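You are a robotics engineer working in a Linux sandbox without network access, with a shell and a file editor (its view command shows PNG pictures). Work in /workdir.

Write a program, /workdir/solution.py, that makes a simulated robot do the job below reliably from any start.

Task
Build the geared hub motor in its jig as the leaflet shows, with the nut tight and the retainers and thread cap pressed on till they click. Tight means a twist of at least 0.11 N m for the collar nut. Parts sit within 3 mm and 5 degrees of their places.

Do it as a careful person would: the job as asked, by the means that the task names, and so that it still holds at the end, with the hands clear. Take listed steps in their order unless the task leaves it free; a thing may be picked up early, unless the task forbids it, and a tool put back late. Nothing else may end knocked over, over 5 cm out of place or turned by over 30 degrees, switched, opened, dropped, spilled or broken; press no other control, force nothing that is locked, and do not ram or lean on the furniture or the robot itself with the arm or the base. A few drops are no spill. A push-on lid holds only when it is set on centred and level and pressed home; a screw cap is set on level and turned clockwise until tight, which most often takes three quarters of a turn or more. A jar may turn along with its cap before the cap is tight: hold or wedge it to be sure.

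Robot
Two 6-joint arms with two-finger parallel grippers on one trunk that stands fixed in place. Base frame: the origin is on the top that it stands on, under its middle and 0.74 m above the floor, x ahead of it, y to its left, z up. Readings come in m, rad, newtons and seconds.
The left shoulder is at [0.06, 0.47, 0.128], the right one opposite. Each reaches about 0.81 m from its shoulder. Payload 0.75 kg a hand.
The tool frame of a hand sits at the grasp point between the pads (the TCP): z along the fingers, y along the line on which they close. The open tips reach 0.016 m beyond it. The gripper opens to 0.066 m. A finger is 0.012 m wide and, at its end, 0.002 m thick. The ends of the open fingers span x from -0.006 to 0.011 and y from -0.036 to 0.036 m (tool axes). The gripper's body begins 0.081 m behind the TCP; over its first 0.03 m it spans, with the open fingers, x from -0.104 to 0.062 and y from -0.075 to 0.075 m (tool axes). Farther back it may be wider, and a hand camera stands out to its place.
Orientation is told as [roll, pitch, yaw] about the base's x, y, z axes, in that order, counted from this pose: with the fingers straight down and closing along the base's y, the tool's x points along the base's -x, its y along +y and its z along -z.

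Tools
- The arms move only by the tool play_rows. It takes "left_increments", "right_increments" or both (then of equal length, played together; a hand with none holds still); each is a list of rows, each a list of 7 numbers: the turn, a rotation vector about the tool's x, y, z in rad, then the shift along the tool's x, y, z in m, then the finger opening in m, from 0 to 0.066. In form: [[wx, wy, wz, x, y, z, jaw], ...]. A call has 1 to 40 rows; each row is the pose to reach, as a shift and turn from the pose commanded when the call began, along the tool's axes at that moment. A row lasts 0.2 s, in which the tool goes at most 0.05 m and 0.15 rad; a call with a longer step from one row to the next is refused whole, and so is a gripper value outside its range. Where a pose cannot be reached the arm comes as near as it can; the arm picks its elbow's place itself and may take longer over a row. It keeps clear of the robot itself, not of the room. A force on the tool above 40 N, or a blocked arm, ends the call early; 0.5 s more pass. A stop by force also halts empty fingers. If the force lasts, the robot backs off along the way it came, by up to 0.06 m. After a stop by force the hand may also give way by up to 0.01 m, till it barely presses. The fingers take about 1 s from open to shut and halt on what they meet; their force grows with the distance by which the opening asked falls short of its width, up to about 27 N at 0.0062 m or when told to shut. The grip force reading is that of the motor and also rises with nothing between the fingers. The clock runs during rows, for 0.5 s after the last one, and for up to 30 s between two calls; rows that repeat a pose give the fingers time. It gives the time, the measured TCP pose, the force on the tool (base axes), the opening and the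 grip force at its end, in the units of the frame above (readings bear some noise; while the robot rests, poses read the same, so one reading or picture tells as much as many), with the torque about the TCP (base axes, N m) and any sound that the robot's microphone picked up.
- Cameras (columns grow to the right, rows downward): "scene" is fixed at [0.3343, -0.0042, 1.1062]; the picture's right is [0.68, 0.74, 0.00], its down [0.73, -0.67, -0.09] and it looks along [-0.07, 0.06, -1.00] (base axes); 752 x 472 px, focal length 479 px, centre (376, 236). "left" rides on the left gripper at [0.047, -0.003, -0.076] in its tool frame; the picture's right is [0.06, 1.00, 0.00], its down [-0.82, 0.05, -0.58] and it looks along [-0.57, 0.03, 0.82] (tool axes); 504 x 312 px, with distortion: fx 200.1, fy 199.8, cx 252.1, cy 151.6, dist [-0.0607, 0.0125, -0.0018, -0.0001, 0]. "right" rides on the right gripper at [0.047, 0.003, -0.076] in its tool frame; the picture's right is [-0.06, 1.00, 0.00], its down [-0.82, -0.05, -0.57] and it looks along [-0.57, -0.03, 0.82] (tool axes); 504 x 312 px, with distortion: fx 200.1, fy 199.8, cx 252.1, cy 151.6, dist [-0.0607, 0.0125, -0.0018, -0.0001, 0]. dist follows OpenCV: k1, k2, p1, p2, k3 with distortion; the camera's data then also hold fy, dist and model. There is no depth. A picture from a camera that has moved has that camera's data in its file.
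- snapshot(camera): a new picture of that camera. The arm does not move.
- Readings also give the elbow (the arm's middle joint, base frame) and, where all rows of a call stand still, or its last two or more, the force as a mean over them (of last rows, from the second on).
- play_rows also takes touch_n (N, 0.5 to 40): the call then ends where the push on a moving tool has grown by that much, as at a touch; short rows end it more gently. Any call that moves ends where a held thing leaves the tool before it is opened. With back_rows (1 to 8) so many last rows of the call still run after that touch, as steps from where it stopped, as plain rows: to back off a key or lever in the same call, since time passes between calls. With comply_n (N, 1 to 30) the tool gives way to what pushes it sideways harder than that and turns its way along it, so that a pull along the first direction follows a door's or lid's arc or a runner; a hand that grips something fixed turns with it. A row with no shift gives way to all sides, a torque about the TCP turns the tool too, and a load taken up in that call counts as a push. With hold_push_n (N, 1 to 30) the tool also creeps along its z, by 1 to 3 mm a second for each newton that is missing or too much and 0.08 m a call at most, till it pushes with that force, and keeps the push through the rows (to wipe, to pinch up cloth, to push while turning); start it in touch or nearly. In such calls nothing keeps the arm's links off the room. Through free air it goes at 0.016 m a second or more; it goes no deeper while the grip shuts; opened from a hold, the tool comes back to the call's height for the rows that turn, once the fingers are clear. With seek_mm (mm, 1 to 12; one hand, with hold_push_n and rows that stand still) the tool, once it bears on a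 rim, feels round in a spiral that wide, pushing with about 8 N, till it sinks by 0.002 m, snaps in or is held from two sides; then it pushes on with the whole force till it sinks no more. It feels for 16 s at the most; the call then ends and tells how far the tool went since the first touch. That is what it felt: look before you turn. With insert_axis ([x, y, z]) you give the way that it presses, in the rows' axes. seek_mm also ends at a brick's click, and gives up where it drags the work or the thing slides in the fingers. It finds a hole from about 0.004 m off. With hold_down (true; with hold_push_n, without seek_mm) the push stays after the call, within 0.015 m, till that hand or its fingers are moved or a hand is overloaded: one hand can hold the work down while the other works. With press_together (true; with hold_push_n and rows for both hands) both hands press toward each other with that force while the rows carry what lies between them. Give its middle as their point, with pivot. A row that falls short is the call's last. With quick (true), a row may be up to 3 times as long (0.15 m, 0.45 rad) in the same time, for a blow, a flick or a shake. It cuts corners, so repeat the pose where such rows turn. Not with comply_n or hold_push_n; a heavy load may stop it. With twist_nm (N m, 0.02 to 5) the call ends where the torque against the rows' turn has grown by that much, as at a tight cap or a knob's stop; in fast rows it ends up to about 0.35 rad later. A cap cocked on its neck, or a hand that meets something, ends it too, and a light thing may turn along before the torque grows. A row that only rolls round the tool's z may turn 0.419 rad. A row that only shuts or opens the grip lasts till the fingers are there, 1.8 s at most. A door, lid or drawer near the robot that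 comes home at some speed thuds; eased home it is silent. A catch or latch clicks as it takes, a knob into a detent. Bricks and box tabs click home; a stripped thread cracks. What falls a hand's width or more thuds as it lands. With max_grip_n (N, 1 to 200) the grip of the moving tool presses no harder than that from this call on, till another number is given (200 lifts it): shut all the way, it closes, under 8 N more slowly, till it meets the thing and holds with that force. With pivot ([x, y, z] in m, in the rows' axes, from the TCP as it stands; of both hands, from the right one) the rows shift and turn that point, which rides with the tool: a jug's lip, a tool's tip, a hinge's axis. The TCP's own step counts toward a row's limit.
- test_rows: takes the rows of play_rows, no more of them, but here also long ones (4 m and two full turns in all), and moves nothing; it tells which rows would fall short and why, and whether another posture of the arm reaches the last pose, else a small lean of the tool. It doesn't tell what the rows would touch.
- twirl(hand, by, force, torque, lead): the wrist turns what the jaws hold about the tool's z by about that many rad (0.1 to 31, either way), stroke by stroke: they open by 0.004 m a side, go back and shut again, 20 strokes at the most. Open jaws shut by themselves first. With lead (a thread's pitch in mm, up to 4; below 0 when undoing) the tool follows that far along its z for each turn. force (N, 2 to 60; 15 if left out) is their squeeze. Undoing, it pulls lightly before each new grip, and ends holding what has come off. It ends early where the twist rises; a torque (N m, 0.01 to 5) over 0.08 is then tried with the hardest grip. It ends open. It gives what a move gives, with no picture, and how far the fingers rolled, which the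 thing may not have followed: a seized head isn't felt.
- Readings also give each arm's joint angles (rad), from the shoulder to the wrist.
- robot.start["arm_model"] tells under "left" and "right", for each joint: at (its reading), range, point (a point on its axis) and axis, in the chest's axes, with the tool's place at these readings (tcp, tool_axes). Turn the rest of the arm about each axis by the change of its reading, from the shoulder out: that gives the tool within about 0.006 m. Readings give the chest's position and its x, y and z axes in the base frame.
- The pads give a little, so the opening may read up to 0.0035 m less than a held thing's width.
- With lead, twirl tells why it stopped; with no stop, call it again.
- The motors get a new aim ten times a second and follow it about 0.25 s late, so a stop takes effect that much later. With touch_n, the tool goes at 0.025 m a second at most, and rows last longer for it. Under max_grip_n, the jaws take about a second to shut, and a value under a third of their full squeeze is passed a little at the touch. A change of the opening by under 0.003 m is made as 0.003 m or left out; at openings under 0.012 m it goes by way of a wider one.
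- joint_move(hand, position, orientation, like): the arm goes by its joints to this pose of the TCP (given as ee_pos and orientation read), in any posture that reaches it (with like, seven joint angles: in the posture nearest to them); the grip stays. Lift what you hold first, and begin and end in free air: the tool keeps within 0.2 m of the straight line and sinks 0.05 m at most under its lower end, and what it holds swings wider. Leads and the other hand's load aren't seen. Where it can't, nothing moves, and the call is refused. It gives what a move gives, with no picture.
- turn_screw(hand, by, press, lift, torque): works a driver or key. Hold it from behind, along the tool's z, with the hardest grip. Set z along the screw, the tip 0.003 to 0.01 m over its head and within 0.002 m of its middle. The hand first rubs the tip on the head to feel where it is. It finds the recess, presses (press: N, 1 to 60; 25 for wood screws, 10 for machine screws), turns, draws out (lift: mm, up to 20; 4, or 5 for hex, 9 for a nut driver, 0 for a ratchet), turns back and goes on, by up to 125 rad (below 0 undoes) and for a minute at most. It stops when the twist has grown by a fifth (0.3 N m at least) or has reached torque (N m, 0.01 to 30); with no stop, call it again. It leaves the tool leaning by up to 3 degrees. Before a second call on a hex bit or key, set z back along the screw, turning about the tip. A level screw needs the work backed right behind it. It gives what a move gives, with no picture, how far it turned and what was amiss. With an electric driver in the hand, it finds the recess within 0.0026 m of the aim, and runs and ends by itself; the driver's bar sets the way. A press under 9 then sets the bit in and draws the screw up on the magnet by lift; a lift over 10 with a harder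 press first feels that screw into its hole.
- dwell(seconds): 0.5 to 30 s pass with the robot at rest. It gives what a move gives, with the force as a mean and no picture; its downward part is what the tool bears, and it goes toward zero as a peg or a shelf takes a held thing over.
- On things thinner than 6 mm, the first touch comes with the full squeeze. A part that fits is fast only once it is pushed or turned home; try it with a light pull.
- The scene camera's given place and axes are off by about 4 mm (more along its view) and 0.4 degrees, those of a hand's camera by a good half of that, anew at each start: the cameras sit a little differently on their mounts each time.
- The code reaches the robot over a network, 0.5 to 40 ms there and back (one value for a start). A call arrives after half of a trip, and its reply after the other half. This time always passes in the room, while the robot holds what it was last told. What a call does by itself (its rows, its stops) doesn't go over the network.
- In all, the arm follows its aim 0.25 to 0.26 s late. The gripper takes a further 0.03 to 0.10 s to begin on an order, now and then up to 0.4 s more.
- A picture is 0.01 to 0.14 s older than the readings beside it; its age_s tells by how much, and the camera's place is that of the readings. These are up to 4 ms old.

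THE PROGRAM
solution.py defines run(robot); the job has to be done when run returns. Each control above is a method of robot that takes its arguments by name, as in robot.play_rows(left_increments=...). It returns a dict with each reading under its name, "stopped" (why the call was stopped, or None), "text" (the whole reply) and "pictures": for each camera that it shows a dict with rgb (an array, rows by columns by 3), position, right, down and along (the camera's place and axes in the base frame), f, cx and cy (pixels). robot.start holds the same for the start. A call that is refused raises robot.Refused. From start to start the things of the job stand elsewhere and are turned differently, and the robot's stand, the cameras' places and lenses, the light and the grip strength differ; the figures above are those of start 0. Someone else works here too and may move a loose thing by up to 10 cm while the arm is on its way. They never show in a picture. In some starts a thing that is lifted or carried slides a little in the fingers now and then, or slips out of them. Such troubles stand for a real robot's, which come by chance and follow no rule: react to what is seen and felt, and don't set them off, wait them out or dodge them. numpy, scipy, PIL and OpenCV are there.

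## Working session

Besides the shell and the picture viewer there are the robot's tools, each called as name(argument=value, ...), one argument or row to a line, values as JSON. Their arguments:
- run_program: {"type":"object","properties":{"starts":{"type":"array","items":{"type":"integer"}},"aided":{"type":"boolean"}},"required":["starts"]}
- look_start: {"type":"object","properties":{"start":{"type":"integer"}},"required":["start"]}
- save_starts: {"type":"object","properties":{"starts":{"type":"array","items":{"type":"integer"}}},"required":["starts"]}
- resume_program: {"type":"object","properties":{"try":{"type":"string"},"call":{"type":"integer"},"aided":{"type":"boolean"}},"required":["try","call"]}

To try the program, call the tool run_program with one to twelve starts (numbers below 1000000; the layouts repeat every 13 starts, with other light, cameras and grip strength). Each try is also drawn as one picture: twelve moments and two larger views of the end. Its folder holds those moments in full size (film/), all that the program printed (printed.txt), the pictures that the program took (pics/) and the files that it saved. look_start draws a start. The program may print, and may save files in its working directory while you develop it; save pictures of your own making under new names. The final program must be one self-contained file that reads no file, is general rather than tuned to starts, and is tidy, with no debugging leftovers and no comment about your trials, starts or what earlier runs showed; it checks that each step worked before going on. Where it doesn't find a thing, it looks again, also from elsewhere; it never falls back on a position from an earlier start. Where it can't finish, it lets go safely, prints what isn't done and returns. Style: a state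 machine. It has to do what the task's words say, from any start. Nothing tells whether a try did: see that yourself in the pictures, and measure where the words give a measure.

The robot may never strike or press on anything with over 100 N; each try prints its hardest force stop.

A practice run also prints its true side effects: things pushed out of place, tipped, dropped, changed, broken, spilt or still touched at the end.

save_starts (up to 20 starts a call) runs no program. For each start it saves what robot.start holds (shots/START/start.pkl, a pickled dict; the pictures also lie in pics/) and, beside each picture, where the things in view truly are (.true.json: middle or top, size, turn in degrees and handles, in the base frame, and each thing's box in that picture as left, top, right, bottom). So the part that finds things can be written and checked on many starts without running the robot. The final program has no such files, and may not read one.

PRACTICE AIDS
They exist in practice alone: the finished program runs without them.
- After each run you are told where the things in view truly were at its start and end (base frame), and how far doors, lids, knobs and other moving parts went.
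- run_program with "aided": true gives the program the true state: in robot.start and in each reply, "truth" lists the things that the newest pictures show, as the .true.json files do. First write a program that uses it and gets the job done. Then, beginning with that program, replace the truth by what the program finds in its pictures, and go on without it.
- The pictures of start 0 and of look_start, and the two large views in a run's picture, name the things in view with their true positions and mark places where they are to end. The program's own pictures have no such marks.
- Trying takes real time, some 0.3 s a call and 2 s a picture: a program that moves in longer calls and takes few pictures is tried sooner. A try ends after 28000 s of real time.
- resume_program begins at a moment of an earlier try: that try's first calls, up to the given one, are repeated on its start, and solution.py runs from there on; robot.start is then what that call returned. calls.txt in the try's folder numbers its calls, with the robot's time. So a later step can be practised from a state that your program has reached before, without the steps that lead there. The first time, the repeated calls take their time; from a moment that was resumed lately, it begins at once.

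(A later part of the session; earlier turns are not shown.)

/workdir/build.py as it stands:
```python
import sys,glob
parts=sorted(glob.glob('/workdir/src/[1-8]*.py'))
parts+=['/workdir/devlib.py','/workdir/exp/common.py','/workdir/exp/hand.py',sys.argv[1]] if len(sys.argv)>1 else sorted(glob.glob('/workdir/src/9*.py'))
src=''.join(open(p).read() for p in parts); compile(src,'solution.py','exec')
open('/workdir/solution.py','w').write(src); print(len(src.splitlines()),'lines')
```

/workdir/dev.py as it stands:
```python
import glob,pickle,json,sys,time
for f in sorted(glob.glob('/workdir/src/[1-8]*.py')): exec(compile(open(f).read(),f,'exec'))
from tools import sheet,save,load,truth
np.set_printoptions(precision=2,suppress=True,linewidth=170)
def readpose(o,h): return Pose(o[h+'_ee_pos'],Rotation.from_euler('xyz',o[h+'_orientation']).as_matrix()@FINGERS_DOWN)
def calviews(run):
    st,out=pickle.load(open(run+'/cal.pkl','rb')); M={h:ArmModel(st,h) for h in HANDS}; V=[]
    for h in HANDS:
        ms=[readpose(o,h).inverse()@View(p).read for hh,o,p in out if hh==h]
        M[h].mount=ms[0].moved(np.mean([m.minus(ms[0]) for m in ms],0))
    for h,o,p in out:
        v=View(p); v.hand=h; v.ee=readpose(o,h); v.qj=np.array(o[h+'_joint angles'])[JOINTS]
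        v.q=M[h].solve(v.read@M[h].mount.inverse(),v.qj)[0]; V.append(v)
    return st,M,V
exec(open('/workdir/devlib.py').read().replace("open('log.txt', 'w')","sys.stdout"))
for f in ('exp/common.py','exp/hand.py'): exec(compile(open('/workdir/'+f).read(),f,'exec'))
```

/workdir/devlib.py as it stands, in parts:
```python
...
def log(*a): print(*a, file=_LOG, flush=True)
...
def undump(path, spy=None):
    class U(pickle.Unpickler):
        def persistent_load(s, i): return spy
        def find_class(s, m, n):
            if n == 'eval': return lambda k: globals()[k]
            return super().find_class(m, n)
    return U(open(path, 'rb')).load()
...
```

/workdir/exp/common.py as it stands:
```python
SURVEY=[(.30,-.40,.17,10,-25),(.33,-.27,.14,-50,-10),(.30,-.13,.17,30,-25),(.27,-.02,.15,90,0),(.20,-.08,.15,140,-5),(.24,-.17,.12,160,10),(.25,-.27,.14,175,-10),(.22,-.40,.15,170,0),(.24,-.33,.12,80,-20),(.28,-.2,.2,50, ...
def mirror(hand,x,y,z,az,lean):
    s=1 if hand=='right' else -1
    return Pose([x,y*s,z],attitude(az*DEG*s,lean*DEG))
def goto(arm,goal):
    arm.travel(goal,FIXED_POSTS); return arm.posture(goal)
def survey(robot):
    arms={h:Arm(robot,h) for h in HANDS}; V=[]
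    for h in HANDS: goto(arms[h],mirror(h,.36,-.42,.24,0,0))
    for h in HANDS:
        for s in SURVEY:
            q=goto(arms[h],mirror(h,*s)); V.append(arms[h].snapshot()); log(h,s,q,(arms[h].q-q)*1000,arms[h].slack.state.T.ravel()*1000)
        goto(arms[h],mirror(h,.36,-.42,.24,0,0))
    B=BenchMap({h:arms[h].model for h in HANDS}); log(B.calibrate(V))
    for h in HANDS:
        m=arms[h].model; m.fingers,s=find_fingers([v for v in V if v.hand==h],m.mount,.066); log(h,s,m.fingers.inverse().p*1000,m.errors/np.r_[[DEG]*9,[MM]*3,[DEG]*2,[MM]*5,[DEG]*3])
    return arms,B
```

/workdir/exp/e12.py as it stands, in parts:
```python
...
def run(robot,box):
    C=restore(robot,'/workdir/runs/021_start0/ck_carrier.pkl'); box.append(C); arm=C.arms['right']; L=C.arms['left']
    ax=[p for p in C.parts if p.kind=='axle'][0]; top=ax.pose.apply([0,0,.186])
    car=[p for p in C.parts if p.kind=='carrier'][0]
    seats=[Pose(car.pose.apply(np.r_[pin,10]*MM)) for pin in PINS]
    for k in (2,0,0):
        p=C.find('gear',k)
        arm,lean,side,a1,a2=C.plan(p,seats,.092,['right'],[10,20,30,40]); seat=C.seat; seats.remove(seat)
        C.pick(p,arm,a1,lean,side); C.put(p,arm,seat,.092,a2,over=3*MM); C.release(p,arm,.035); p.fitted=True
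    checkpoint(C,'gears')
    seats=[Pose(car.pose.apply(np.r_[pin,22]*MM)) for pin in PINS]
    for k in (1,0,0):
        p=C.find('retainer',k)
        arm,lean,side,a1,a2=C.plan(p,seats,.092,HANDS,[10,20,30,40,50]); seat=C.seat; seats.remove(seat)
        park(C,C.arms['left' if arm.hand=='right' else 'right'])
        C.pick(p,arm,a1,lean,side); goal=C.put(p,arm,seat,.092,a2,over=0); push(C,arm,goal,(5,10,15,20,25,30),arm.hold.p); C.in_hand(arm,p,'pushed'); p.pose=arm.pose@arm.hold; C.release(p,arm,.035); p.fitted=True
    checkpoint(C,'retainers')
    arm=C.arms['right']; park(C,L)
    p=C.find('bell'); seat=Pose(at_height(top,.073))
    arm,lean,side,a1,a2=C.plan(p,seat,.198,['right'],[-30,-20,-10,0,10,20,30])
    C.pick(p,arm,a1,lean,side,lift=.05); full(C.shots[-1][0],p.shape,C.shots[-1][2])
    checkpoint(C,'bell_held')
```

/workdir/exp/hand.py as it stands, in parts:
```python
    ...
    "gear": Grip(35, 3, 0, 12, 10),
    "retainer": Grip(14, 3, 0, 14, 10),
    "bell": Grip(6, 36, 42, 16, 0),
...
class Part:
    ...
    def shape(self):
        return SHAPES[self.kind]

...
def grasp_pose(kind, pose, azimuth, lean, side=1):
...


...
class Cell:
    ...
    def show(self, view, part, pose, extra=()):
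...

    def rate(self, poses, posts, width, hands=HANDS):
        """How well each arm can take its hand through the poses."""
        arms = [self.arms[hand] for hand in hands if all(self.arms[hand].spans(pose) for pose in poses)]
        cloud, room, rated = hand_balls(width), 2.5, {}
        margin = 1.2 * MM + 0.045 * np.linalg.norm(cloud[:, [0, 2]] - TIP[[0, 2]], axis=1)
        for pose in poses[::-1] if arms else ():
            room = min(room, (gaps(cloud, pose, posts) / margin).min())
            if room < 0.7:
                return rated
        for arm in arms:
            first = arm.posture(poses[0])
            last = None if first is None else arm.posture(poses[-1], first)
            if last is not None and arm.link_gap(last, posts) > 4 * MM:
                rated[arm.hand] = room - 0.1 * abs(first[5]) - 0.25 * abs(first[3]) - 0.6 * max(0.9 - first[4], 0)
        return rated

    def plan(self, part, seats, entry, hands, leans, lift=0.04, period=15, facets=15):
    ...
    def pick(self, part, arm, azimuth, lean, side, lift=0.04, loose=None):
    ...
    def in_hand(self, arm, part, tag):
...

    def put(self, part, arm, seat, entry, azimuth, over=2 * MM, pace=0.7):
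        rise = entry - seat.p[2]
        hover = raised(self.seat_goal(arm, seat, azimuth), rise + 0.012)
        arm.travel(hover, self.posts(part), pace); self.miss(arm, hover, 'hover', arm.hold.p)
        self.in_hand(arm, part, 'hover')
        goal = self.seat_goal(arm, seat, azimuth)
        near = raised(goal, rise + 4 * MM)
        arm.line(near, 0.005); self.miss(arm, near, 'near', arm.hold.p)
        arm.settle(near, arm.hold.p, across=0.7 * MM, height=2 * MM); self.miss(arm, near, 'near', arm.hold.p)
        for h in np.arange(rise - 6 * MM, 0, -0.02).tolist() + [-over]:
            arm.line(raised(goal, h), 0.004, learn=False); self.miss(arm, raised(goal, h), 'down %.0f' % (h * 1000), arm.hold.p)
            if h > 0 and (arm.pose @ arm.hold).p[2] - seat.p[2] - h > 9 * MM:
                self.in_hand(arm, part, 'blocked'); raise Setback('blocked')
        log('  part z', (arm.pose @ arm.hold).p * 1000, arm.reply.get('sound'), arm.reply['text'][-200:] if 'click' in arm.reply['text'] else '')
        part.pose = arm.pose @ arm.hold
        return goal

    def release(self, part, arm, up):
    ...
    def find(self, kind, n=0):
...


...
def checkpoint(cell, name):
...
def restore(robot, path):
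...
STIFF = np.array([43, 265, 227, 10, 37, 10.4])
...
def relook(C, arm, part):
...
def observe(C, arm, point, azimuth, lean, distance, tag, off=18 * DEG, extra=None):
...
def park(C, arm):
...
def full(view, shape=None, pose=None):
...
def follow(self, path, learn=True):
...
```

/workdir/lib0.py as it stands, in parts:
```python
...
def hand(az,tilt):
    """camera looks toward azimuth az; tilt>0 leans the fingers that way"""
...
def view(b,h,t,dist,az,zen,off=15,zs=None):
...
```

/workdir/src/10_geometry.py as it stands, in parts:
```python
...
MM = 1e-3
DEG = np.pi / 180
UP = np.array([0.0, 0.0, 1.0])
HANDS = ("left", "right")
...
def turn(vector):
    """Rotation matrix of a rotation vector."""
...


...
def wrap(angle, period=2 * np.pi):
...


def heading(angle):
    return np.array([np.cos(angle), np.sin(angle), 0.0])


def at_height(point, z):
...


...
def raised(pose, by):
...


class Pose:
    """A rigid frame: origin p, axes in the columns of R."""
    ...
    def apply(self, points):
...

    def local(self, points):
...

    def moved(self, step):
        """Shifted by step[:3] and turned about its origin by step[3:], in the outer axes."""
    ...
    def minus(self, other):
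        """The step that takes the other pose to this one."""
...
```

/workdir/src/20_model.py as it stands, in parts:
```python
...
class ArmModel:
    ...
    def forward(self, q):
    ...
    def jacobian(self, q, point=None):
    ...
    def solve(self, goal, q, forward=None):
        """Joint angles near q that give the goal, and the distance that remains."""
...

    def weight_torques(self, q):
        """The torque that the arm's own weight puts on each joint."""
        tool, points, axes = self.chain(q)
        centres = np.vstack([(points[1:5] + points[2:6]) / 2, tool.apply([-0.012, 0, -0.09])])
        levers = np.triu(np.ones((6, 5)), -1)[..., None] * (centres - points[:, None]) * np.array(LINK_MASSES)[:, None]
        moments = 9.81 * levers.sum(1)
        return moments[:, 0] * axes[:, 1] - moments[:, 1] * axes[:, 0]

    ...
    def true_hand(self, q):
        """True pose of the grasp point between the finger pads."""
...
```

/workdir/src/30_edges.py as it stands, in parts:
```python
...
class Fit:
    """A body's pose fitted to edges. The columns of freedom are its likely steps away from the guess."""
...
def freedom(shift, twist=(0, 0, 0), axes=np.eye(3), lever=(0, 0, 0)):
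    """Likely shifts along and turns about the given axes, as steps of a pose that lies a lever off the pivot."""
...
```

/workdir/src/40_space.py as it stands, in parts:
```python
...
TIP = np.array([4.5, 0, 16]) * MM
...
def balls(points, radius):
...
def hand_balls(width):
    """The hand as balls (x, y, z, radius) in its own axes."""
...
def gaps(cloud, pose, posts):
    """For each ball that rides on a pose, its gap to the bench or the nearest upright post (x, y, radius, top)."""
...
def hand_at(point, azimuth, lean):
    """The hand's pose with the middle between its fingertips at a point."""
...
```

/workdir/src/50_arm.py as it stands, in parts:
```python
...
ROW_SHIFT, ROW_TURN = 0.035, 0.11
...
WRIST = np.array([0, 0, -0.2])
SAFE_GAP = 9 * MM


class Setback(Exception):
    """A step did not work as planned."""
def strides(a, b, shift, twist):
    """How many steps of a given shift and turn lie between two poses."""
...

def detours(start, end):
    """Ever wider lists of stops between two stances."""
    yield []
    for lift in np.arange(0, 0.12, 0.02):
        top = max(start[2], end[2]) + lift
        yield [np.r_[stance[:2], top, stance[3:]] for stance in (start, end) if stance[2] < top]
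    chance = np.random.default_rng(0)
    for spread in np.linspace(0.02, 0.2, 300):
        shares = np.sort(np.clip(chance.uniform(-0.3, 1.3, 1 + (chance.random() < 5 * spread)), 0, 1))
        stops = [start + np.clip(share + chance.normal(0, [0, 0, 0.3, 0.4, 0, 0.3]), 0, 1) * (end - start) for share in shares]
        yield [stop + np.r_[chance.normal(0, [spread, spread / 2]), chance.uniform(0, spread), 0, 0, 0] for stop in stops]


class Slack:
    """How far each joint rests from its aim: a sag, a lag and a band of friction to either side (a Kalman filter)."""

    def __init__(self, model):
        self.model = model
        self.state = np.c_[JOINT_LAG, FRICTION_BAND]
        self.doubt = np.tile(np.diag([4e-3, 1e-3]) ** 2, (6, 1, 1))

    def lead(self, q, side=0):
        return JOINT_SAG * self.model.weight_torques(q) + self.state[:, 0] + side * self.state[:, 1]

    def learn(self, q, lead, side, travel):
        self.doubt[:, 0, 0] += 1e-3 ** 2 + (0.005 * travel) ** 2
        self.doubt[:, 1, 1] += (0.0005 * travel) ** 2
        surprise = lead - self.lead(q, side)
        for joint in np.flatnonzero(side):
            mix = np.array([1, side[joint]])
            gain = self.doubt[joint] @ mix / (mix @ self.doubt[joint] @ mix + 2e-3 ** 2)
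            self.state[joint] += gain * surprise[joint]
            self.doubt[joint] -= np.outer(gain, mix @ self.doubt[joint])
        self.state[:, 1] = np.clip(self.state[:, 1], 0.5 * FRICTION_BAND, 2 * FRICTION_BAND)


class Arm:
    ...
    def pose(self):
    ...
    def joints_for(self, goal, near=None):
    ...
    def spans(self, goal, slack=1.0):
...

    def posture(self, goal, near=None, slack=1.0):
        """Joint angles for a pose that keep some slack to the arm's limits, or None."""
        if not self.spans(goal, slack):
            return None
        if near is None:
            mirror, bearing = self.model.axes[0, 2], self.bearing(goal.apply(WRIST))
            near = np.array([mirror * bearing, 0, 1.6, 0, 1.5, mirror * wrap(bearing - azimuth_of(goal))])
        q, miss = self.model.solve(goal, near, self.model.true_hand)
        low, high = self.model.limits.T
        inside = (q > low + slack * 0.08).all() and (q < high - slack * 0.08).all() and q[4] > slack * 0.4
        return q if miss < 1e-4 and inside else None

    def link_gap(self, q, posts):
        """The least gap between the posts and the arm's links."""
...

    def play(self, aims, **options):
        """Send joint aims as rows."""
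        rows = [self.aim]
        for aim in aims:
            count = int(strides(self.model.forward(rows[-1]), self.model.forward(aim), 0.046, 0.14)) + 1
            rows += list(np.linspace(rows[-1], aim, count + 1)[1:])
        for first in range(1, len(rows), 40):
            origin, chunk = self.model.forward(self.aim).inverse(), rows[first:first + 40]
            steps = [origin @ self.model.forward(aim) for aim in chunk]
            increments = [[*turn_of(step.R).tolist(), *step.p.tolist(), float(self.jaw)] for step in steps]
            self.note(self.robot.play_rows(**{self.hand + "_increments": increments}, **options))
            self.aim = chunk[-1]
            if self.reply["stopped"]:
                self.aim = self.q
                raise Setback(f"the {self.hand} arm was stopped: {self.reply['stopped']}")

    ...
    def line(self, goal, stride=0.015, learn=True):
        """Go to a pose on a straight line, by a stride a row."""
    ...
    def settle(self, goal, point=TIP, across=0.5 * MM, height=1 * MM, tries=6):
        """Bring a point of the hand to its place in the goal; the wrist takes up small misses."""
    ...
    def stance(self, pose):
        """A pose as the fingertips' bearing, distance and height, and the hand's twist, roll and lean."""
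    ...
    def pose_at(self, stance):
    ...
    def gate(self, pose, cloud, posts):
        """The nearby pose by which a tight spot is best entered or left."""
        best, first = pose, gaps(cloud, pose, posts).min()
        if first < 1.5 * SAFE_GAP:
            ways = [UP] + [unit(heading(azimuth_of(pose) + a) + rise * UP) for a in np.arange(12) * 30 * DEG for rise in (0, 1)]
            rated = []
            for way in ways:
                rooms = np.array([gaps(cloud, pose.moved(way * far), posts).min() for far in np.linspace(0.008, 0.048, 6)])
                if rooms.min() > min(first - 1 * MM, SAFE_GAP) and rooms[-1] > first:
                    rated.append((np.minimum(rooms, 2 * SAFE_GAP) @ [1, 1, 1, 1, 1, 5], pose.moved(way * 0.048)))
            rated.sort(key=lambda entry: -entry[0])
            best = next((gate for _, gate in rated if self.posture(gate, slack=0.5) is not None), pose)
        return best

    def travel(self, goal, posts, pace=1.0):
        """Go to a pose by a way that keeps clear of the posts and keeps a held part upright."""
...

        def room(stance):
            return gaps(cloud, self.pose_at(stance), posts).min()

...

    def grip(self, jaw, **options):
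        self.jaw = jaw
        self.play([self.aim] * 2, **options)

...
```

View /workdir/runs/022_start0/tiles.png

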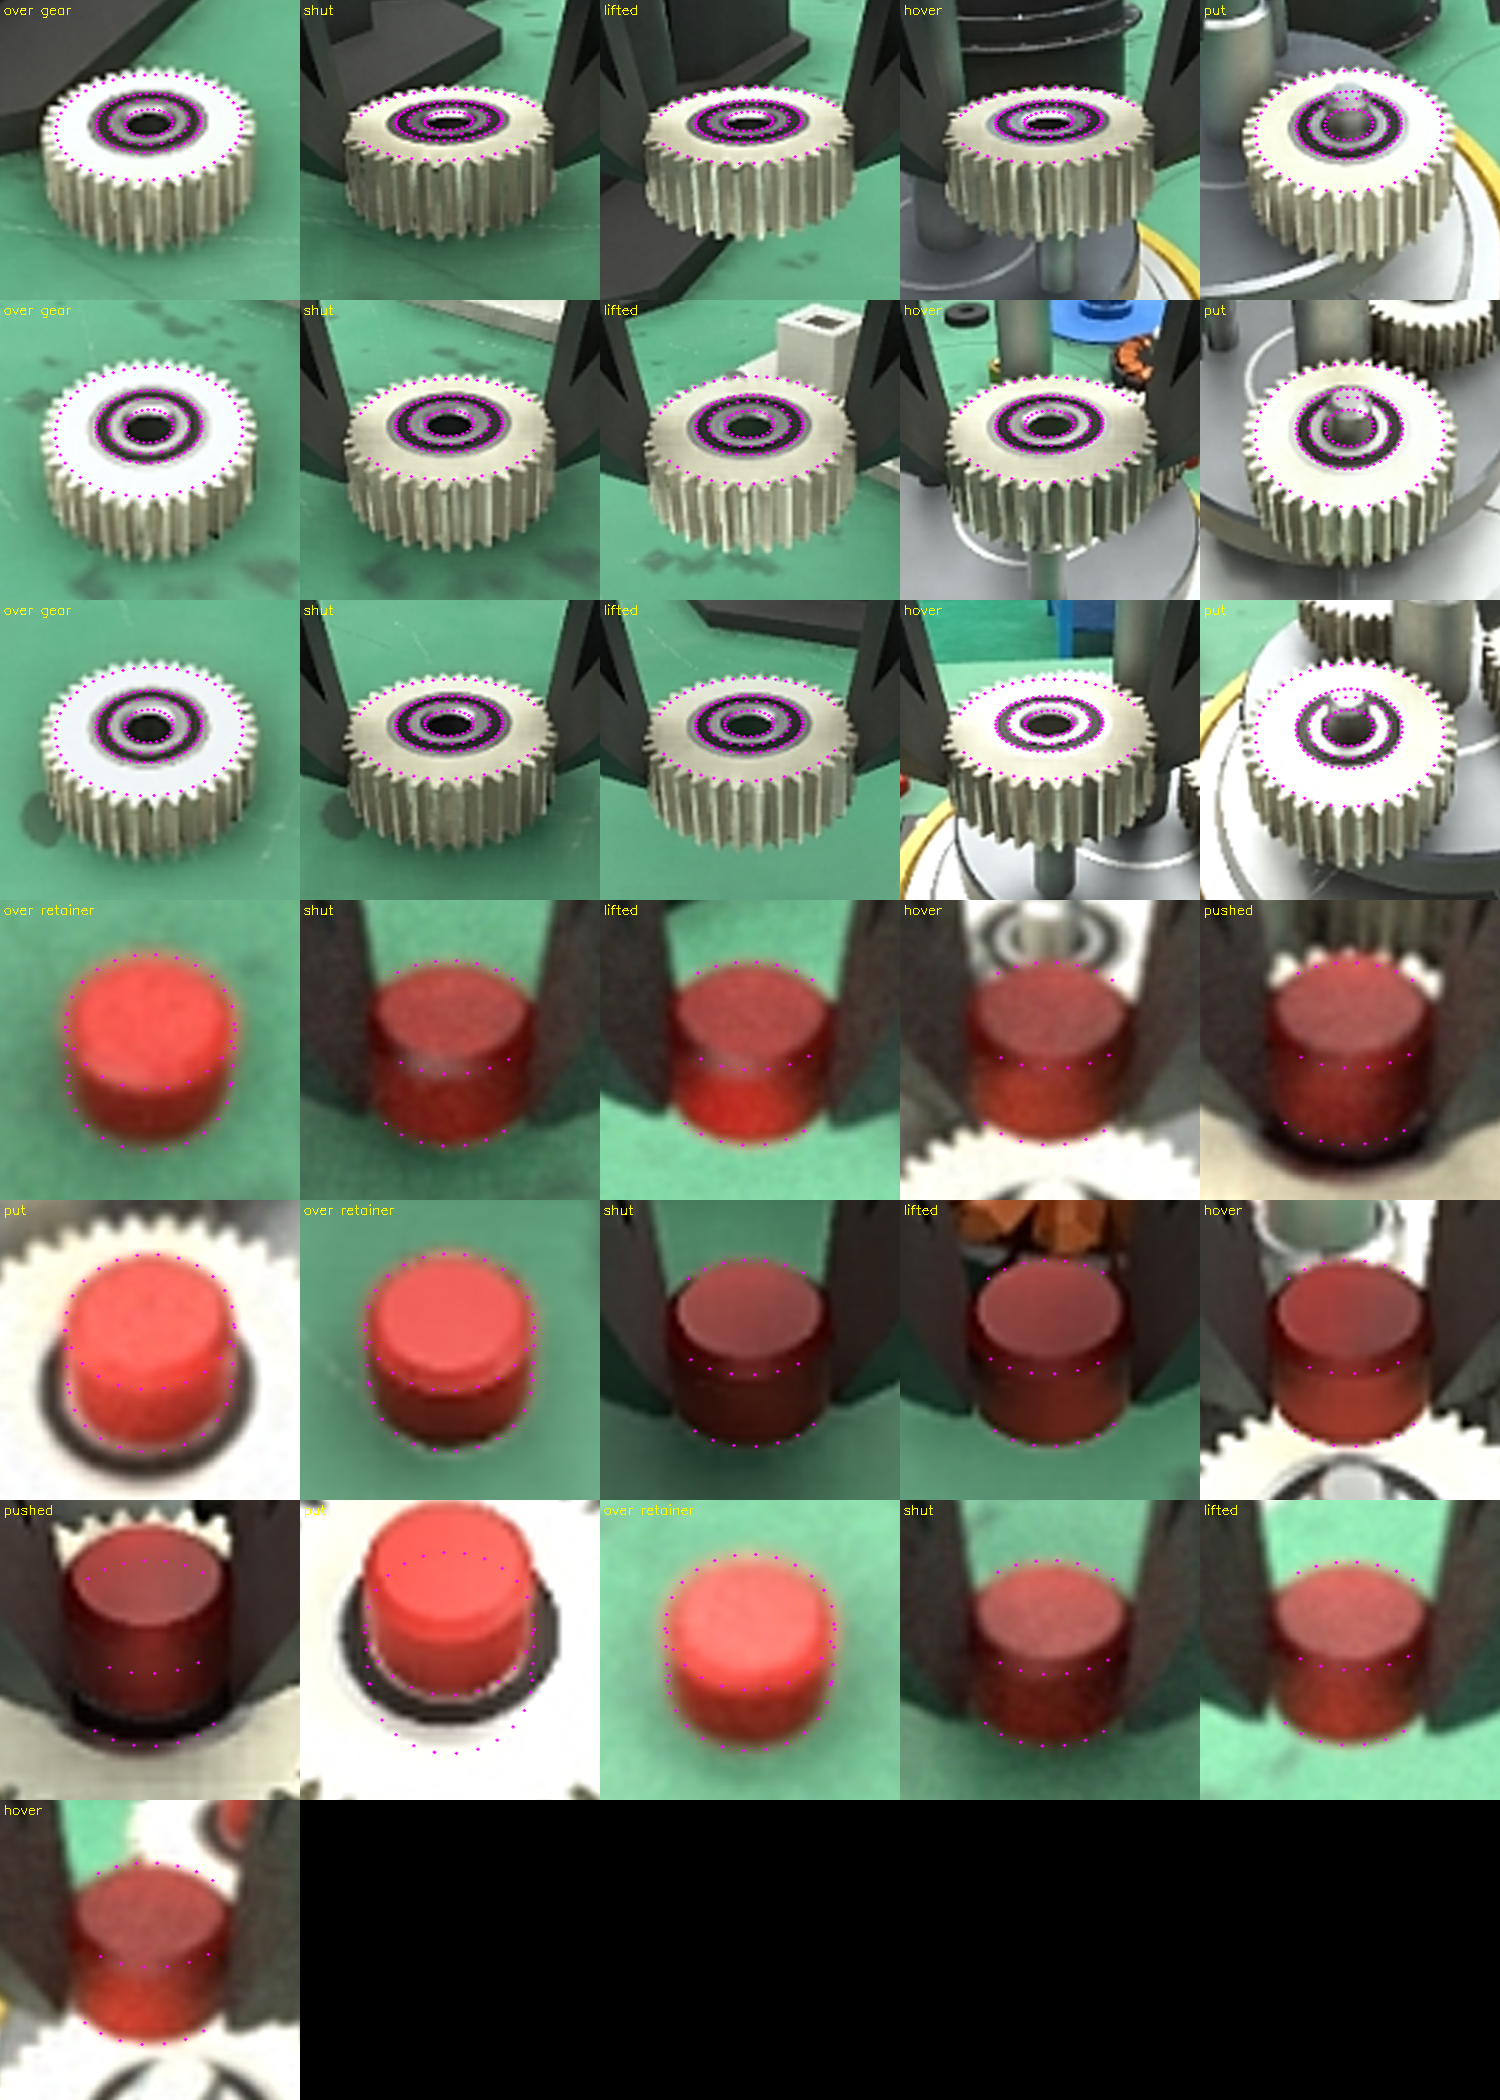

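```bash
cd /workdir
cat >> exp/hand.py <<'E'
def bear(C, arm, goal, forces, point=TIP, until='snap'):
    """press down with growing force, holding the other five freedoms"""
    q0 = arm.joints_for(goal); J = arm.model.jacobian(q0, arm.model.forward(q0).apply(point)); lead = arm.slack.lead(q0, np.sign(J[2] * -1) * [0, 1, 1, 0, 0, 0])
    fix = np.zeros(6); heard = None; aim0 = arm.aim
    for f in forces:
        miss = np.r_[goal.apply(point) - arm.pose.apply(point), goal.minus(arm.pose)[3:]]
        fix += 0.6 * np.linalg.solve(J, miss * [1, 1, 0, 1, 1, 1])
        aim = q0 + lead + fix + np.linalg.solve(J, [0, 0, min(-miss[2], 0), 0, 0, 0]) + J[:3].T @ (-f * UP) / STIFF
        arm.play([(arm.aim + aim) / 2, aim, aim]); C.miss(arm, goal, 'bear %d' % f, point); r = arm.reply
        W = np.r_[r[arm.hand + '_ft_force'], r[arm.hand + '_wrist_torque']]
        log('     lead', (arm.aim - arm.q - arm.slack.lead(arm.q)) * 1000, 'tau', -arm.model.jacobian(arm.q).T @ W)
        heard = r.get('heard')
        if heard and until in heard: break
    ease = arm.q + arm.slack.lead(arm.q)
    arm.play([(arm.aim + ease) / 2, ease]); C.miss(arm, goal, 'eased', point)
    return heard
def tap(C, arm, top, azimuth, lean, width, forces):
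    goal = hand_at(top + UP * TIP[0] * abs(np.sin(lean)), azimuth, lean)
    arm.grip(width)
    arm.line(raised(goal, .004), .006); arm.settle(raised(goal, .004), across=.8 * MM, height=2 * MM); C.miss(arm, goal, 'ready')
    arm.line(goal, .004, learn=False); C.miss(arm, goal, 'touch')
    heard = bear(C, arm, goal, forces)
    arm.line(raised(goal, .03), .008, learn=False)
    return heard
E
python - <<'E'
s=open('/workdir/exp/hand.py').read()
s=s.replace("def put(self, part, arm, seat, entry, azimuth, over=2 * MM, pace=0.7):","def put(self, part, arm, seat, entry, azimuth, over=2 * MM, pace=0.7, base=None):")
s=s.replace("""        self.in_hand(arm, part, 'hover')
""","""        view = self.in_hand(arm, part, 'hover')
        if base is not None:
            fit = Fit([view], base.shape.outline, base.pose, freedom([3 * MM, 3 * MM, 0]), (8, 4, 2, 1.5, 1.5)); view = copy.copy(view); view.tag = 'base'
            log('  base', fit.pose.minus(base.pose) * 1000, 'support %.2f' % fit.support, fit.count); self.show(view, base, fit.pose)
            seat = seat.moved(fit.pose.p - base.pose.p); base.pose = fit.pose
""")
open('/workdir/exp/hand.py','w').write(s)
E
cat > exp/e13.py <<'E'
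@guarded
def run(robot,box):
    C=restore(robot,'/workdir/runs/022_start0/ck_gears.pkl'); box.append(C); arm=C.arms['right']; L=C.arms['left']
    ax=[p for p in C.parts if p.kind=='axle'][0]; top=ax.pose.apply([0,0,.186])
    gears=[p for p in C.parts if p.kind=='gear']
    for g in gears: g.pose=Pose(at_height(g.pose.p,.074))
    for k in (1,0,0):
        p=C.find('retainer',k); seats=[Pose(at_height(g.pose.p,.0865)) for g in gears]
        arm,lean,side,a1,a2=C.plan(p,seats,.092,HANDS,[10,20,30,40,50]); seat=C.seat; g=gears.pop(seats.index(seat))
        park(C,C.arms['left' if arm.hand=='right' else 'right'])
        C.pick(p,arm,a1,lean,side); goal=C.put(p,arm,seat,.092,a2,over=-1*MM,base=g); C.in_hand(arm,p,'set'); p.pose=arm.pose@arm.hold; C.release(p,arm,.02); p.fitted=True
        p.pose=Pose(at_height(p.pose.p,.089)); 
        tap(C,arm,at_height(g.pose.p,.098),a2,lean,.004,(2,5,8,11,14,17,20,23)); arm.grip(.04); relook(C,arm,p)
    checkpoint(C,'retainers')
    arm=C.arms['right']; park(C,L)
    V=[observe(C,arm,top-UP*.01,a*DEG,15*DEG,.135,'axle',10*DEG) for a in (120,50)]
    fit=Fit(V,ax.shape.outline,ax.pose,freedom([.3*MM,.3*MM,0],[1*DEG,1*DEG,0]),(6,3,2,1.5,1.5)); log('axle',top*1000,fit.pose.apply([0,0,.186])*1000,fit.support); ax.pose=fit.pose; top=ax.pose.apply([0,0,.186])
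    for v in V: full(v,ax.shape,ax.pose)
    p=C.find('bell'); seat=Pose(at_height(top,.073))
    arm,lean,side,a1,a2=C.plan(p,seat,.198,['right'],[-30,-20,-10,0,10,20,30])
    C.pick(p,arm,a1,lean,side,lift=.05); full(C.shots[-2][0],p.shape,C.shots[-2][2]); full(C.shots[-1][0],p.shape,C.shots[-1][2])
    C.last=(lean,side,a1,a2)
    checkpoint(C,'bell_held')
E
python build.py exp/e13.py
```

```text
1296 lines
```

resume_program(
  try="022_start0",
  call=247,
)

```text
start 0: the program ran to its end; ended at 353 s after 1 calls; force stops 0; side effects: none; picture: runs/023_start0/film.png
truly, at the start (base frame, m): drive cover middle [0.31, -0.119, 0.009], turned 90.0 degrees; sealed bearing middle [0.157, -0.111, 0.005], turned 121.0 degrees; long axle middle [0.065, -0.235, 0.101], turned 90.0 degrees; planet carrier middle [0.295, -0.278, 0.019], turned 61.0 degrees; planet gear middle [0.158, -0.186, 0.006], turned 77.0 degrees; planet gear middle [0.198, -0.254, 0.006], turned 71.0 degrees; planet gear middle [0.101, -0.345, 0.006], turned 58.0 degrees; rotor bell middle [0.065, -0.15, 0.034], turned 90.0 degrees; small stator middle [0.3, 0.19, 0.019], turned 85.0 degrees; hub shell middle [0.013, 0.153, 0.046], turned 70.0 degrees; top cover middle [0.309, 0.307, 0.008], turned 93.0 degrees; sealed bearing middle [0.178, 0.17, 0.005], turned 122.0 degrees; dust seal middle [0.206, 0.344, 0.005], turned 107.0 degrees; brass spacer middle [0.208, 0.233, 0.007], turned 60.0 degrees; thick washer middle [0.2, 0.425, 0.016], turned 90.0 degrees; gear retainer middle [0.272, 0.124, 0.005], turned 80.0 degrees
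truly, at the end (base frame, m): drive cover middle [0.17, 0.041, 0.049], turned 105.0 degrees; long axle middle [0.17, 0.04, 0.105], turned 89.0 degrees; planet carrier middle [0.17, 0.041, 0.082], turned -71.0 degrees; planet gear middle [0.165, 0.011, 0.079], turned -73.0 degrees; planet gear middle [0.147, 0.06, 0.079], turned 177.0 degrees; planet gear middle [0.198, 0.051, 0.079], turned -2.0 degrees; rotor bell middle [0.065, -0.15, 0.034], turned 90.0 degrees; small stator middle [0.3, 0.19, 0.019], turned 85.0 degrees; hub shell middle [0.013, 0.153, 0.046], turned 70.0 degrees; top cover middle [0.309, 0.307, 0.008], turned 93.0 degrees; sealed bearing middle [0.178, 0.17, 0.005], turned 122.0 degrees; dust seal middle [0.206, 0.344, 0.005], turned 107.0 degrees; brass spacer middle [0.208, 0.233, 0.007], turned 60.0 degrees; thick washer middle [0.2, 0.425, 0.016], turned 90.0 degrees; gear retainer middle [0.272, 0.124, 0.005], turned 80.0 degrees; gear retainer middle [0.232, 0.178, 0.005], turned 99.0 degrees
Traceback (most recent call last):
  File "solution.py", line 1185, in run
    try: body(robot, box)
         ~~~~^^^^^^^^^^^^
  File "solution.py", line 1284, in run
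    C.pick(p,arm,a1,lean,side); goal=C.put(p,arm,seat,.092,a2,over=-1*MM,base=g); C.in_hand(arm,p,'set'); p.pose=arm.pose@arm.hold; C.release(p,arm,.02); p.fitted=True
    ~~~~~~^^^^^^^^^^^^^^^^^^^^
  File "solution.py", line 1090, in pick
    arm.travel(raised(goal, lift).moved(-lift * at_height(goal.R[:, 2], 0)), self.posts())
    ~~~~~~~~~~^^^^^^^^^^^^^^^^^^^^^^^^^^^^^^^^^^^^^^^^^^^^^^^^^^^^^^^^^^^^^^^^^^^^^^^^^^^^
  File "solution.py", line 900, in travel
    raise Setback(f"no free way for the {self.hand} arm")
<run_path>.Setback: no free way for the right arm

calls 248
```

```bash
cd /workdir && cat runs/023_start0/log.txt | head -3; cat > t11.py <<'E'
from dev import *
class Fake:
    n=0
    def play_rows(s,**k): raise StopIteration
C,n=undump('runs/022_start0/ck_gears.pkl',Fake())
gears=[p for p in C.parts if p.kind=='gear']
for g in gears: g.pose=Pose(at_height(g.pose.p,.074))
p=C.find('retainer',1); seats=[Pose(at_height(g.pose.p,.0865)) for g in gears]
arm,lean,side,a1,a2=C.plan(p,seats,.092,HANDS,[10,20,30,40,50])
arm.jaw=.028
goal=grasp_pose(p.kind,p.pose,a1,lean,side); goal=raised(goal,.04).moved(-.04*at_height(goal.R[:,2],0))
posts=C.posts(); cloud=hand_balls(max(arm.width,arm.jaw))
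print(arm.width,arm.stance(arm.pose),arm.stance(goal),gaps(cloud,goal,posts).min(),gaps(cloud,arm.pose,posts).min(),arm.posture(goal),arm.q)
print(arm.link_gap(arm.posture(goal,slack=.1),posts))
g=arm.gate(goal,cloud,posts); print(g.p-goal.p, arm.link_gap(arm.posture(g,slack=.1),posts))
E
python t11.py
```

```text
plan retainer right lean 30 side 1 take 105 put 75 merits 1.98 2.33 1.7 s
Traceback (most recent call last):
  File "solution.py", line 1185, in run
plan retainer right lean 30 side 1 take 105 put 75 merits 1.98 2.33 1.6 s
0.0473 [ 1.41  0.54  0.11 -1.4   0.01  0.53] [1.3  0.65 0.05 0.53 0.   0.52] 0.024848882108926773 0.013596820645034313 [ 1.2   0.88  0.83  0.37  1.03 -0.75] [ 1.6   0.65  1.01 -0.51  1.5   1.63]
0.014581976771354678
[0. 0. 0.] 0.014581976771354678
```

```bash
cd /workdir && python - <<'E'
s=open('src/10_geometry.py').read()
s=s.replace('''def heading(angle):''','''def angle_about(axis, a, b):
    """The turn about an axis that takes direction a towards direction b."""
    return np.arctan2(np.linalg.det([axis, a, b]), a @ b - (axis @ a) * (axis @ b))


def heading(angle):''')
open('src/10_geometry.py','w').write(s)
s=open('src/20_model.py').read()
s=s.replace('''    def weight_torques(self, q):''','''    def rough_joints(self, goal):
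        """Joint angles for a true pose of the hand in closed form, and the places of the elbow and the wrist."""
        shoulder, axes = self.points[1], self.axes
        upper, fore = self.points[2] - shoulder, self.points[4] - self.points[2]
        span = goal.apply(self.tool.local(self.points[4])) - shoulder
        bend = np.arccos(np.clip((span @ span - upper @ upper - fore @ fore) / 2 / np.sqrt(upper @ upper * (fore @ fore)), -1, 1))
        turns = np.zeros(6)
        turns[0] = angle_about(axes[0], upper + fore, span)
        before = angle_about(axes[2], upper, fore)
        turns[2] = np.sign(before) * bend - before
        waist, elbow = turn(axes[0] * turns[0]), turn(axes[2] * turns[2])
        turns[1] = angle_about(axes[1], upper + elbow @ fore, span @ waist)
        lifted = waist @ turn(axes[1] * turns[1])
        wrist = (lifted @ elbow).T @ goal.R @ self.tool.R.T
        before = angle_about(axes[4], axes[3], axes[5])
        turns[4] = np.sign(before) * np.arccos(np.clip(axes[3] @ wrist @ axes[5], -1, 1)) - before
        nod = turn(axes[4] * turns[4])
        turns[3] = angle_about(axes[3], nod @ axes[5], wrist @ axes[5])
        turns[5] = angle_about(axes[5], axes[4], wrist @ axes[4] @ turn(axes[3] * turns[3]) @ nod)
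        return wrap(self.home + turns - self.errors[:6]), shoulder + lifted @ upper, shoulder + span

    def weight_torques(self, q):''')
open('src/20_model.py','w').write(s)
E
cat > t11.py <<'E'
from dev import *
C,n=undump('runs/022_start0/ck_gears.pkl',None)
rng=np.random.default_rng(0)
for arm in C.arms.values():
    m=arm.model; print(m.points,m.limits.T,m.errors[:6]/DEG,m.tool.local(m.points[4]))
    E=[]
    for i in range(200):
        q=rng.uniform([-1.5,-.5,.6,-1.2,.4,-2.9],[1.5,.9,2.2,1.2,2,2.9]); P=m.true_hand(q)
        t=time.time(); r=m.rough_joints(P)[0]; t=time.time()-t; E.append(r-q)
    print(np.abs(E).max(0),np.mean(E,0),t)
    cloud=hand_balls(.03); posts=C.posts(); t=time.time()
    for i in range(100): gaps(cloud,arm.pose,posts)
    print(len(cloud),len(posts),(time.time()-t)/100)
    t=time.time()
    for i in range(100): arm.pose_at(arm.stance(P))
    print((time.time()-t)/100)
E
python t11.py
```

```text
[[0.06 0.47 0.08]
 [0.06 0.47 0.13]
 [0.13 0.41 0.42]
 [0.29 0.28 0.42]
 [0.36 0.21 0.43]
 [0.36 0.21 0.32]] [[-3.05 -1.82  0.03 -3.05 -1.83 -3.05]
 [ 3.05  1.22  3.11  3.05  2.2   3.05]] [-0.3   0.35  0.13  0.97  1.14 -1.46] [-0.   0.  -0.2]
[4.41 0.02 0.05 1.86 0.36 0.2 ] [-0.02 -0.   -0.01 -0.01  0.01 -0.01] 0.00011301040649414062
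994 72 0.00041392326354980466
8.847236633300781e-05
[[ 0.06 -0.47  0.08]
 [ 0.06 -0.47  0.13]
 [ 0.16 -0.33  0.38]
 [ 0.28 -0.17  0.41]
 [ 0.34 -0.09  0.42]
 [ 0.34 -0.09  0.32]] [[-3.05 -1.82  0.03 -3.05 -1.83 -3.05]
 [ 3.05  1.22  3.11  3.05  2.2   3.05]] [ 0.58 -0.01 -0.21 -1.13  0.19  0.66] [-0.  -0.  -0.2]
[3.12 0.14 0.02 3.43 0.46 0.5 ] [ 0.03  0.    0.   -0.04  0.    0.  ] 0.00012230873107910156
994 72 0.0007587766647338867
7.923126220703125e-05
```

```bash
cd /workdir && python - <<'E'
s=open('src/50_arm.py').read()
a=s.index('def detours(start, end):'); b=s.index('class Slack:')
s=s[:a]+'''def way_length(a, b):
    """About how far the hand's parts move between two stances."""
    return np.linalg.norm((b - a) * [0.5, 1, 1, 0.15, 0.15, 0.15]) + 0.15 * abs((b - a)[[0, 3]].sum())


def find_way(start, end, allowed, leans):
    """Stances from start to end with only allowed ones between them, or None. Two trees grow if no simple way is free."""

    def free(a, b):
        knots = np.linspace(a, b, int(way_length(a, b) / 0.012) + 3)[1:]
        return all(allowed(knot) for knot in knots[np.argsort(np.arange(len(knots))[::-1] % 5, kind="stable")])

    def branch(tree, index):
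        return [] if index < 0 else [tree[index][0], *branch(tree, tree[index][1])]

    def grow(tree, target, limit):
        index = int(np.argmin([way_length(node, target) for node, _ in tree]))
        base = tree[index][0]
        count = int(way_length(base, target) / 0.04) + 1
        for n in range(1, min(count, limit) + 1):
            node = base + (target - base) * n / count
            if not free(tree[index][0], node):
                return index, False
            tree.append((node, index))
            index = len(tree) - 1
        return index, count <= limit

    def shortened(way):
        skip = next(n for n in range(len(way) - 1, 0, -1) if n == 1 or free(way[0], way[n]))
        return [way[0], *(shortened(way[skip:]) if skip < len(way) - 1 else way[-1:])]

    if free(start, end):
        return [start, end]
    for lift in np.arange(0, 0.09, 0.02):
        top = max(start[2], end[2]) + lift
        way = [start, *(np.r_[stance[:2], top, stance[3:]] for stance in (start, end) if stance[2] < top), end]
        if all(map(free, way, way[1:])):
            return shortened(way)
    chance = np.random.default_rng(0)
    low, high = np.minimum(start, end), np.maximum(start, end)
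    trees = [(start, -1)], [(end, -1)]
    for attempt in range(600):
        spread = min(0.3 + attempt / 100, 2)
        target = chance.uniform(np.r_[low[:5] - spread * np.array([0.3, 0.15, 0, 0.5, 0]), min(low[5], *leans)],
                                np.r_[high[:5] + spread * np.array([0.3, 0.05, 0.12, 0.5, 0]), max(high[5], *leans)])
        side = attempt % 2
        tips = {side: grow(trees[side], target, 4)[0]}
        tips[1 - side], met = grow(trees[1 - side], trees[side][tips[side]][0], 99)
        if met:
            return shortened(shortened(branch(trees[1], tips[1])[::-1] + branch(trees[0], tips[0])[1:])[::-1])
    return None


'''+s[b:]
a=s.index('    def posture(self, goal'); b=s.index('    def play(self')
s=s[:a]+'''    def posture(self, goal, posts, slack=1.0):
        """Rough joint angles for a pose, if they keep some slack to the arm's limits and its links off the posts."""
        if not self.spans(goal, slack):
            return None
        q, elbow, wrist = self.model.rough_joints(goal)
        low, high = self.model.limits.T
        if (q < low + slack * 0.08).any() or (q > high - slack * 0.08).any() or q[4] < 0.2 + slack * 0.2 or abs(q[3]) > 2:
            return None
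        links = np.vstack([np.linspace(elbow, wrist, 9), np.linspace(self.shoulder, elbow, 9)[4:]])
        return q if gaps(balls(links - elbow, 0.036), Pose(elbow), posts).min() > slack * 4 * MM else None

'''+s[b:]
s=s.replace("if self.posture(gate, slack=0.5) is not None","if self.posture(gate, posts, 0.5) is not None")
a=s.index('        def room(stance):'); b=s.index('    def grip(self')
s=s[:a]+'''        def allowed(stance):
            pose = self.pose_at(stance)
            return (self.posture(pose, posts, 0.1) is not None and pose.p[0] < farthest
                    and gaps(cloud, pose, posts).min() > least)

        if strides(self.pose, goal, 0.008, 0.03) < 1:
            return self.line(goal)
        leaving, entrance = self.gate(self.pose, cloud, posts), self.gate(goal, cloud, posts)
        least = min(SAFE_GAP, *(gaps(cloud, pose, posts).min() - 1 * MM for pose in (leaving, entrance)))
        farthest = max(BENCH_FRONT, leaving.p[0], entrance.p[0]) + 0.01 if len(self.load) else np.inf
        start, end = self.stance(leaving), self.stance(entrance)
        way = find_way(start, end, allowed, start[5:] if len(self.load) else (-10 * DEG, 30 * DEG))
        if way is None:
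            raise Setback(f"no free way for the {self.hand} arm")
        path = [self.q]
        for a, b in zip([self.stance(self.pose), *way], way):
            count = int(way_length(a, b) / ROW_SHIFT / pace) + 4 if way_length(a, b) > 1 * MM else 1
            for share in (1 - np.cos(np.linspace(0, np.pi, count)[1:])) / 2:
                path.append(self.joints_for(self.pose_at(a + share * (b - a)), path[-1]))
        self.follow(path[1:] + path[-1:])
        if entrance is not goal:
            self.line(goal, 0.01)

'''+s[b:]
s=s.replace("SAFE_GAP = 9 * MM\n","SAFE_GAP = 9 * MM\nBENCH_FRONT = 0.33\n")
open('src/50_arm.py','w').write(s)
s=open('exp/hand.py').read()
s=s.replace("""            first = arm.posture(poses[0])
            last = None if first is None else arm.posture(poses[-1], first)
            if last is not None and arm.link_gap(last, posts) > 4 * MM:""","""            first = arm.posture(poses[0], posts)
            if first is not None and arm.posture(poses[-1], posts) is not None:""")
open('exp/hand.py','w').write(s)
s=open('exp/common.py').read()
s=s.replace("return arm.posture(goal)","return arm.joints_for(goal)")
open('exp/common.py','w').write(s)
E
cat > t11.py <<'E'
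from dev import *
class Fake:
    n=0
    def play_rows(s,**k): raise StopIteration
C,n=undump('runs/022_start0/ck_gears.pkl',Fake())
gears=[p for p in C.parts if p.kind=='gear']
for g in gears: g.pose=Pose(at_height(g.pose.p,.074))
p=C.find('retainer',1); seats=[Pose(at_height(g.pose.p,.0865)) for g in gears]
arm,lean,side,a1,a2=C.plan(p,seats,.092,HANDS,[10,20,30,40,50])
arm.jaw=.028
goal=grasp_pose(p.kind,p.pose,a1,lean,side); goal=raised(goal,.04).moved(-.04*at_height(goal.R[:,2],0))
fw=find_way
def find_way(*a):
    t=time.time(); w=fw(*a); print(np.array(w),time.time()-t); return w
try: arm.travel(goal,C.posts())
except StopIteration: pass
E
python t11.py; python build.py exp/e13.py
```

```text
plan retainer right lean 30 side 1 take 105 put 75 merits 1.98 2.33 0.7 s
1345 lines
```

resume_program(
  try="022_start0",
  call=247,
)

```text
start 0: the program ran to its end; ended at 518 s after 136 calls; force stops 0; side effects: gm rotor is still touched; picture: runs/024_start0/film.png
truly, at the start (base frame, m): drive cover middle [0.31, -0.119, 0.009], turned 90.0 degrees; sealed bearing middle [0.157, -0.111, 0.005], turned 121.0 degrees; long axle middle [0.065, -0.235, 0.101], turned 90.0 degrees; planet carrier middle [0.295, -0.278, 0.019], turned 61.0 degrees; planet gear middle [0.158, -0.186, 0.006], turned 77.0 degrees; planet gear middle [0.198, -0.254, 0.006], turned 71.0 degrees; planet gear middle [0.101, -0.345, 0.006], turned 58.0 degrees; rotor bell middle [0.065, -0.15, 0.034], turned 90.0 degrees; small stator middle [0.3, 0.19, 0.019], turned 85.0 degrees; hub shell middle [0.013, 0.153, 0.046], turned 70.0 degrees; top cover middle [0.309, 0.307, 0.008], turned 93.0 degrees; sealed bearing middle [0.178, 0.17, 0.005], turned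 122.0 degrees; dust seal middle [0.206, 0.344, 0.005], turned 107.0 degrees; brass spacer middle [0.208, 0.233, 0.007], turned 60.0 degrees; thick washer middle [0.2, 0.425, 0.016], turned 90.0 degrees; gear retainer middle [0.272, 0.124, 0.005], turned 80.0 degrees
truly, at the end (base frame, m): drive cover middle [0.17, 0.04, 0.049], turned 105.0 degrees; long axle middle [0.171, 0.041, 0.105], turned 91.0 degrees; planet carrier middle [0.171, 0.041, 0.082], turned -69.0 degrees; planet gear middle [0.166, 0.011, 0.08], turned -72.0 degrees; planet gear middle [0.147, 0.06, 0.079], turned 178.0 degrees; planet gear middle [0.199, 0.051, 0.079], turned -1.0 degrees; rotor bell middle [0.067, -0.15, 0.082], turned 85.0 degrees; small stator middle [0.3, 0.19, 0.019], turned 85.0 degrees; hub shell middle [0.013, 0.153, 0.046], turned 70.0 degrees; top cover middle [0.309, 0.307, 0.008], turned 93.0 degrees; sealed bearing middle [0.178, 0.17, 0.005], turned 122.0 degrees; dust seal middle [0.206, 0.344, 0.005], turned 107.0 degrees; brass spacer middle [0.208, 0.233, 0.007], turned 60.0 degrees; thick washer middle [0.2, 0.425, 0.016], turned 90.0 degrees; gear retainer middle [0.148, 0.06, 0.092], turned -22.0 degrees; gear retainer middle [0.199, 0.051, 0.091], turned -141.0 degrees
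checkpoint retainers call 367
checkpoint bell_held call 383
calls 383
```

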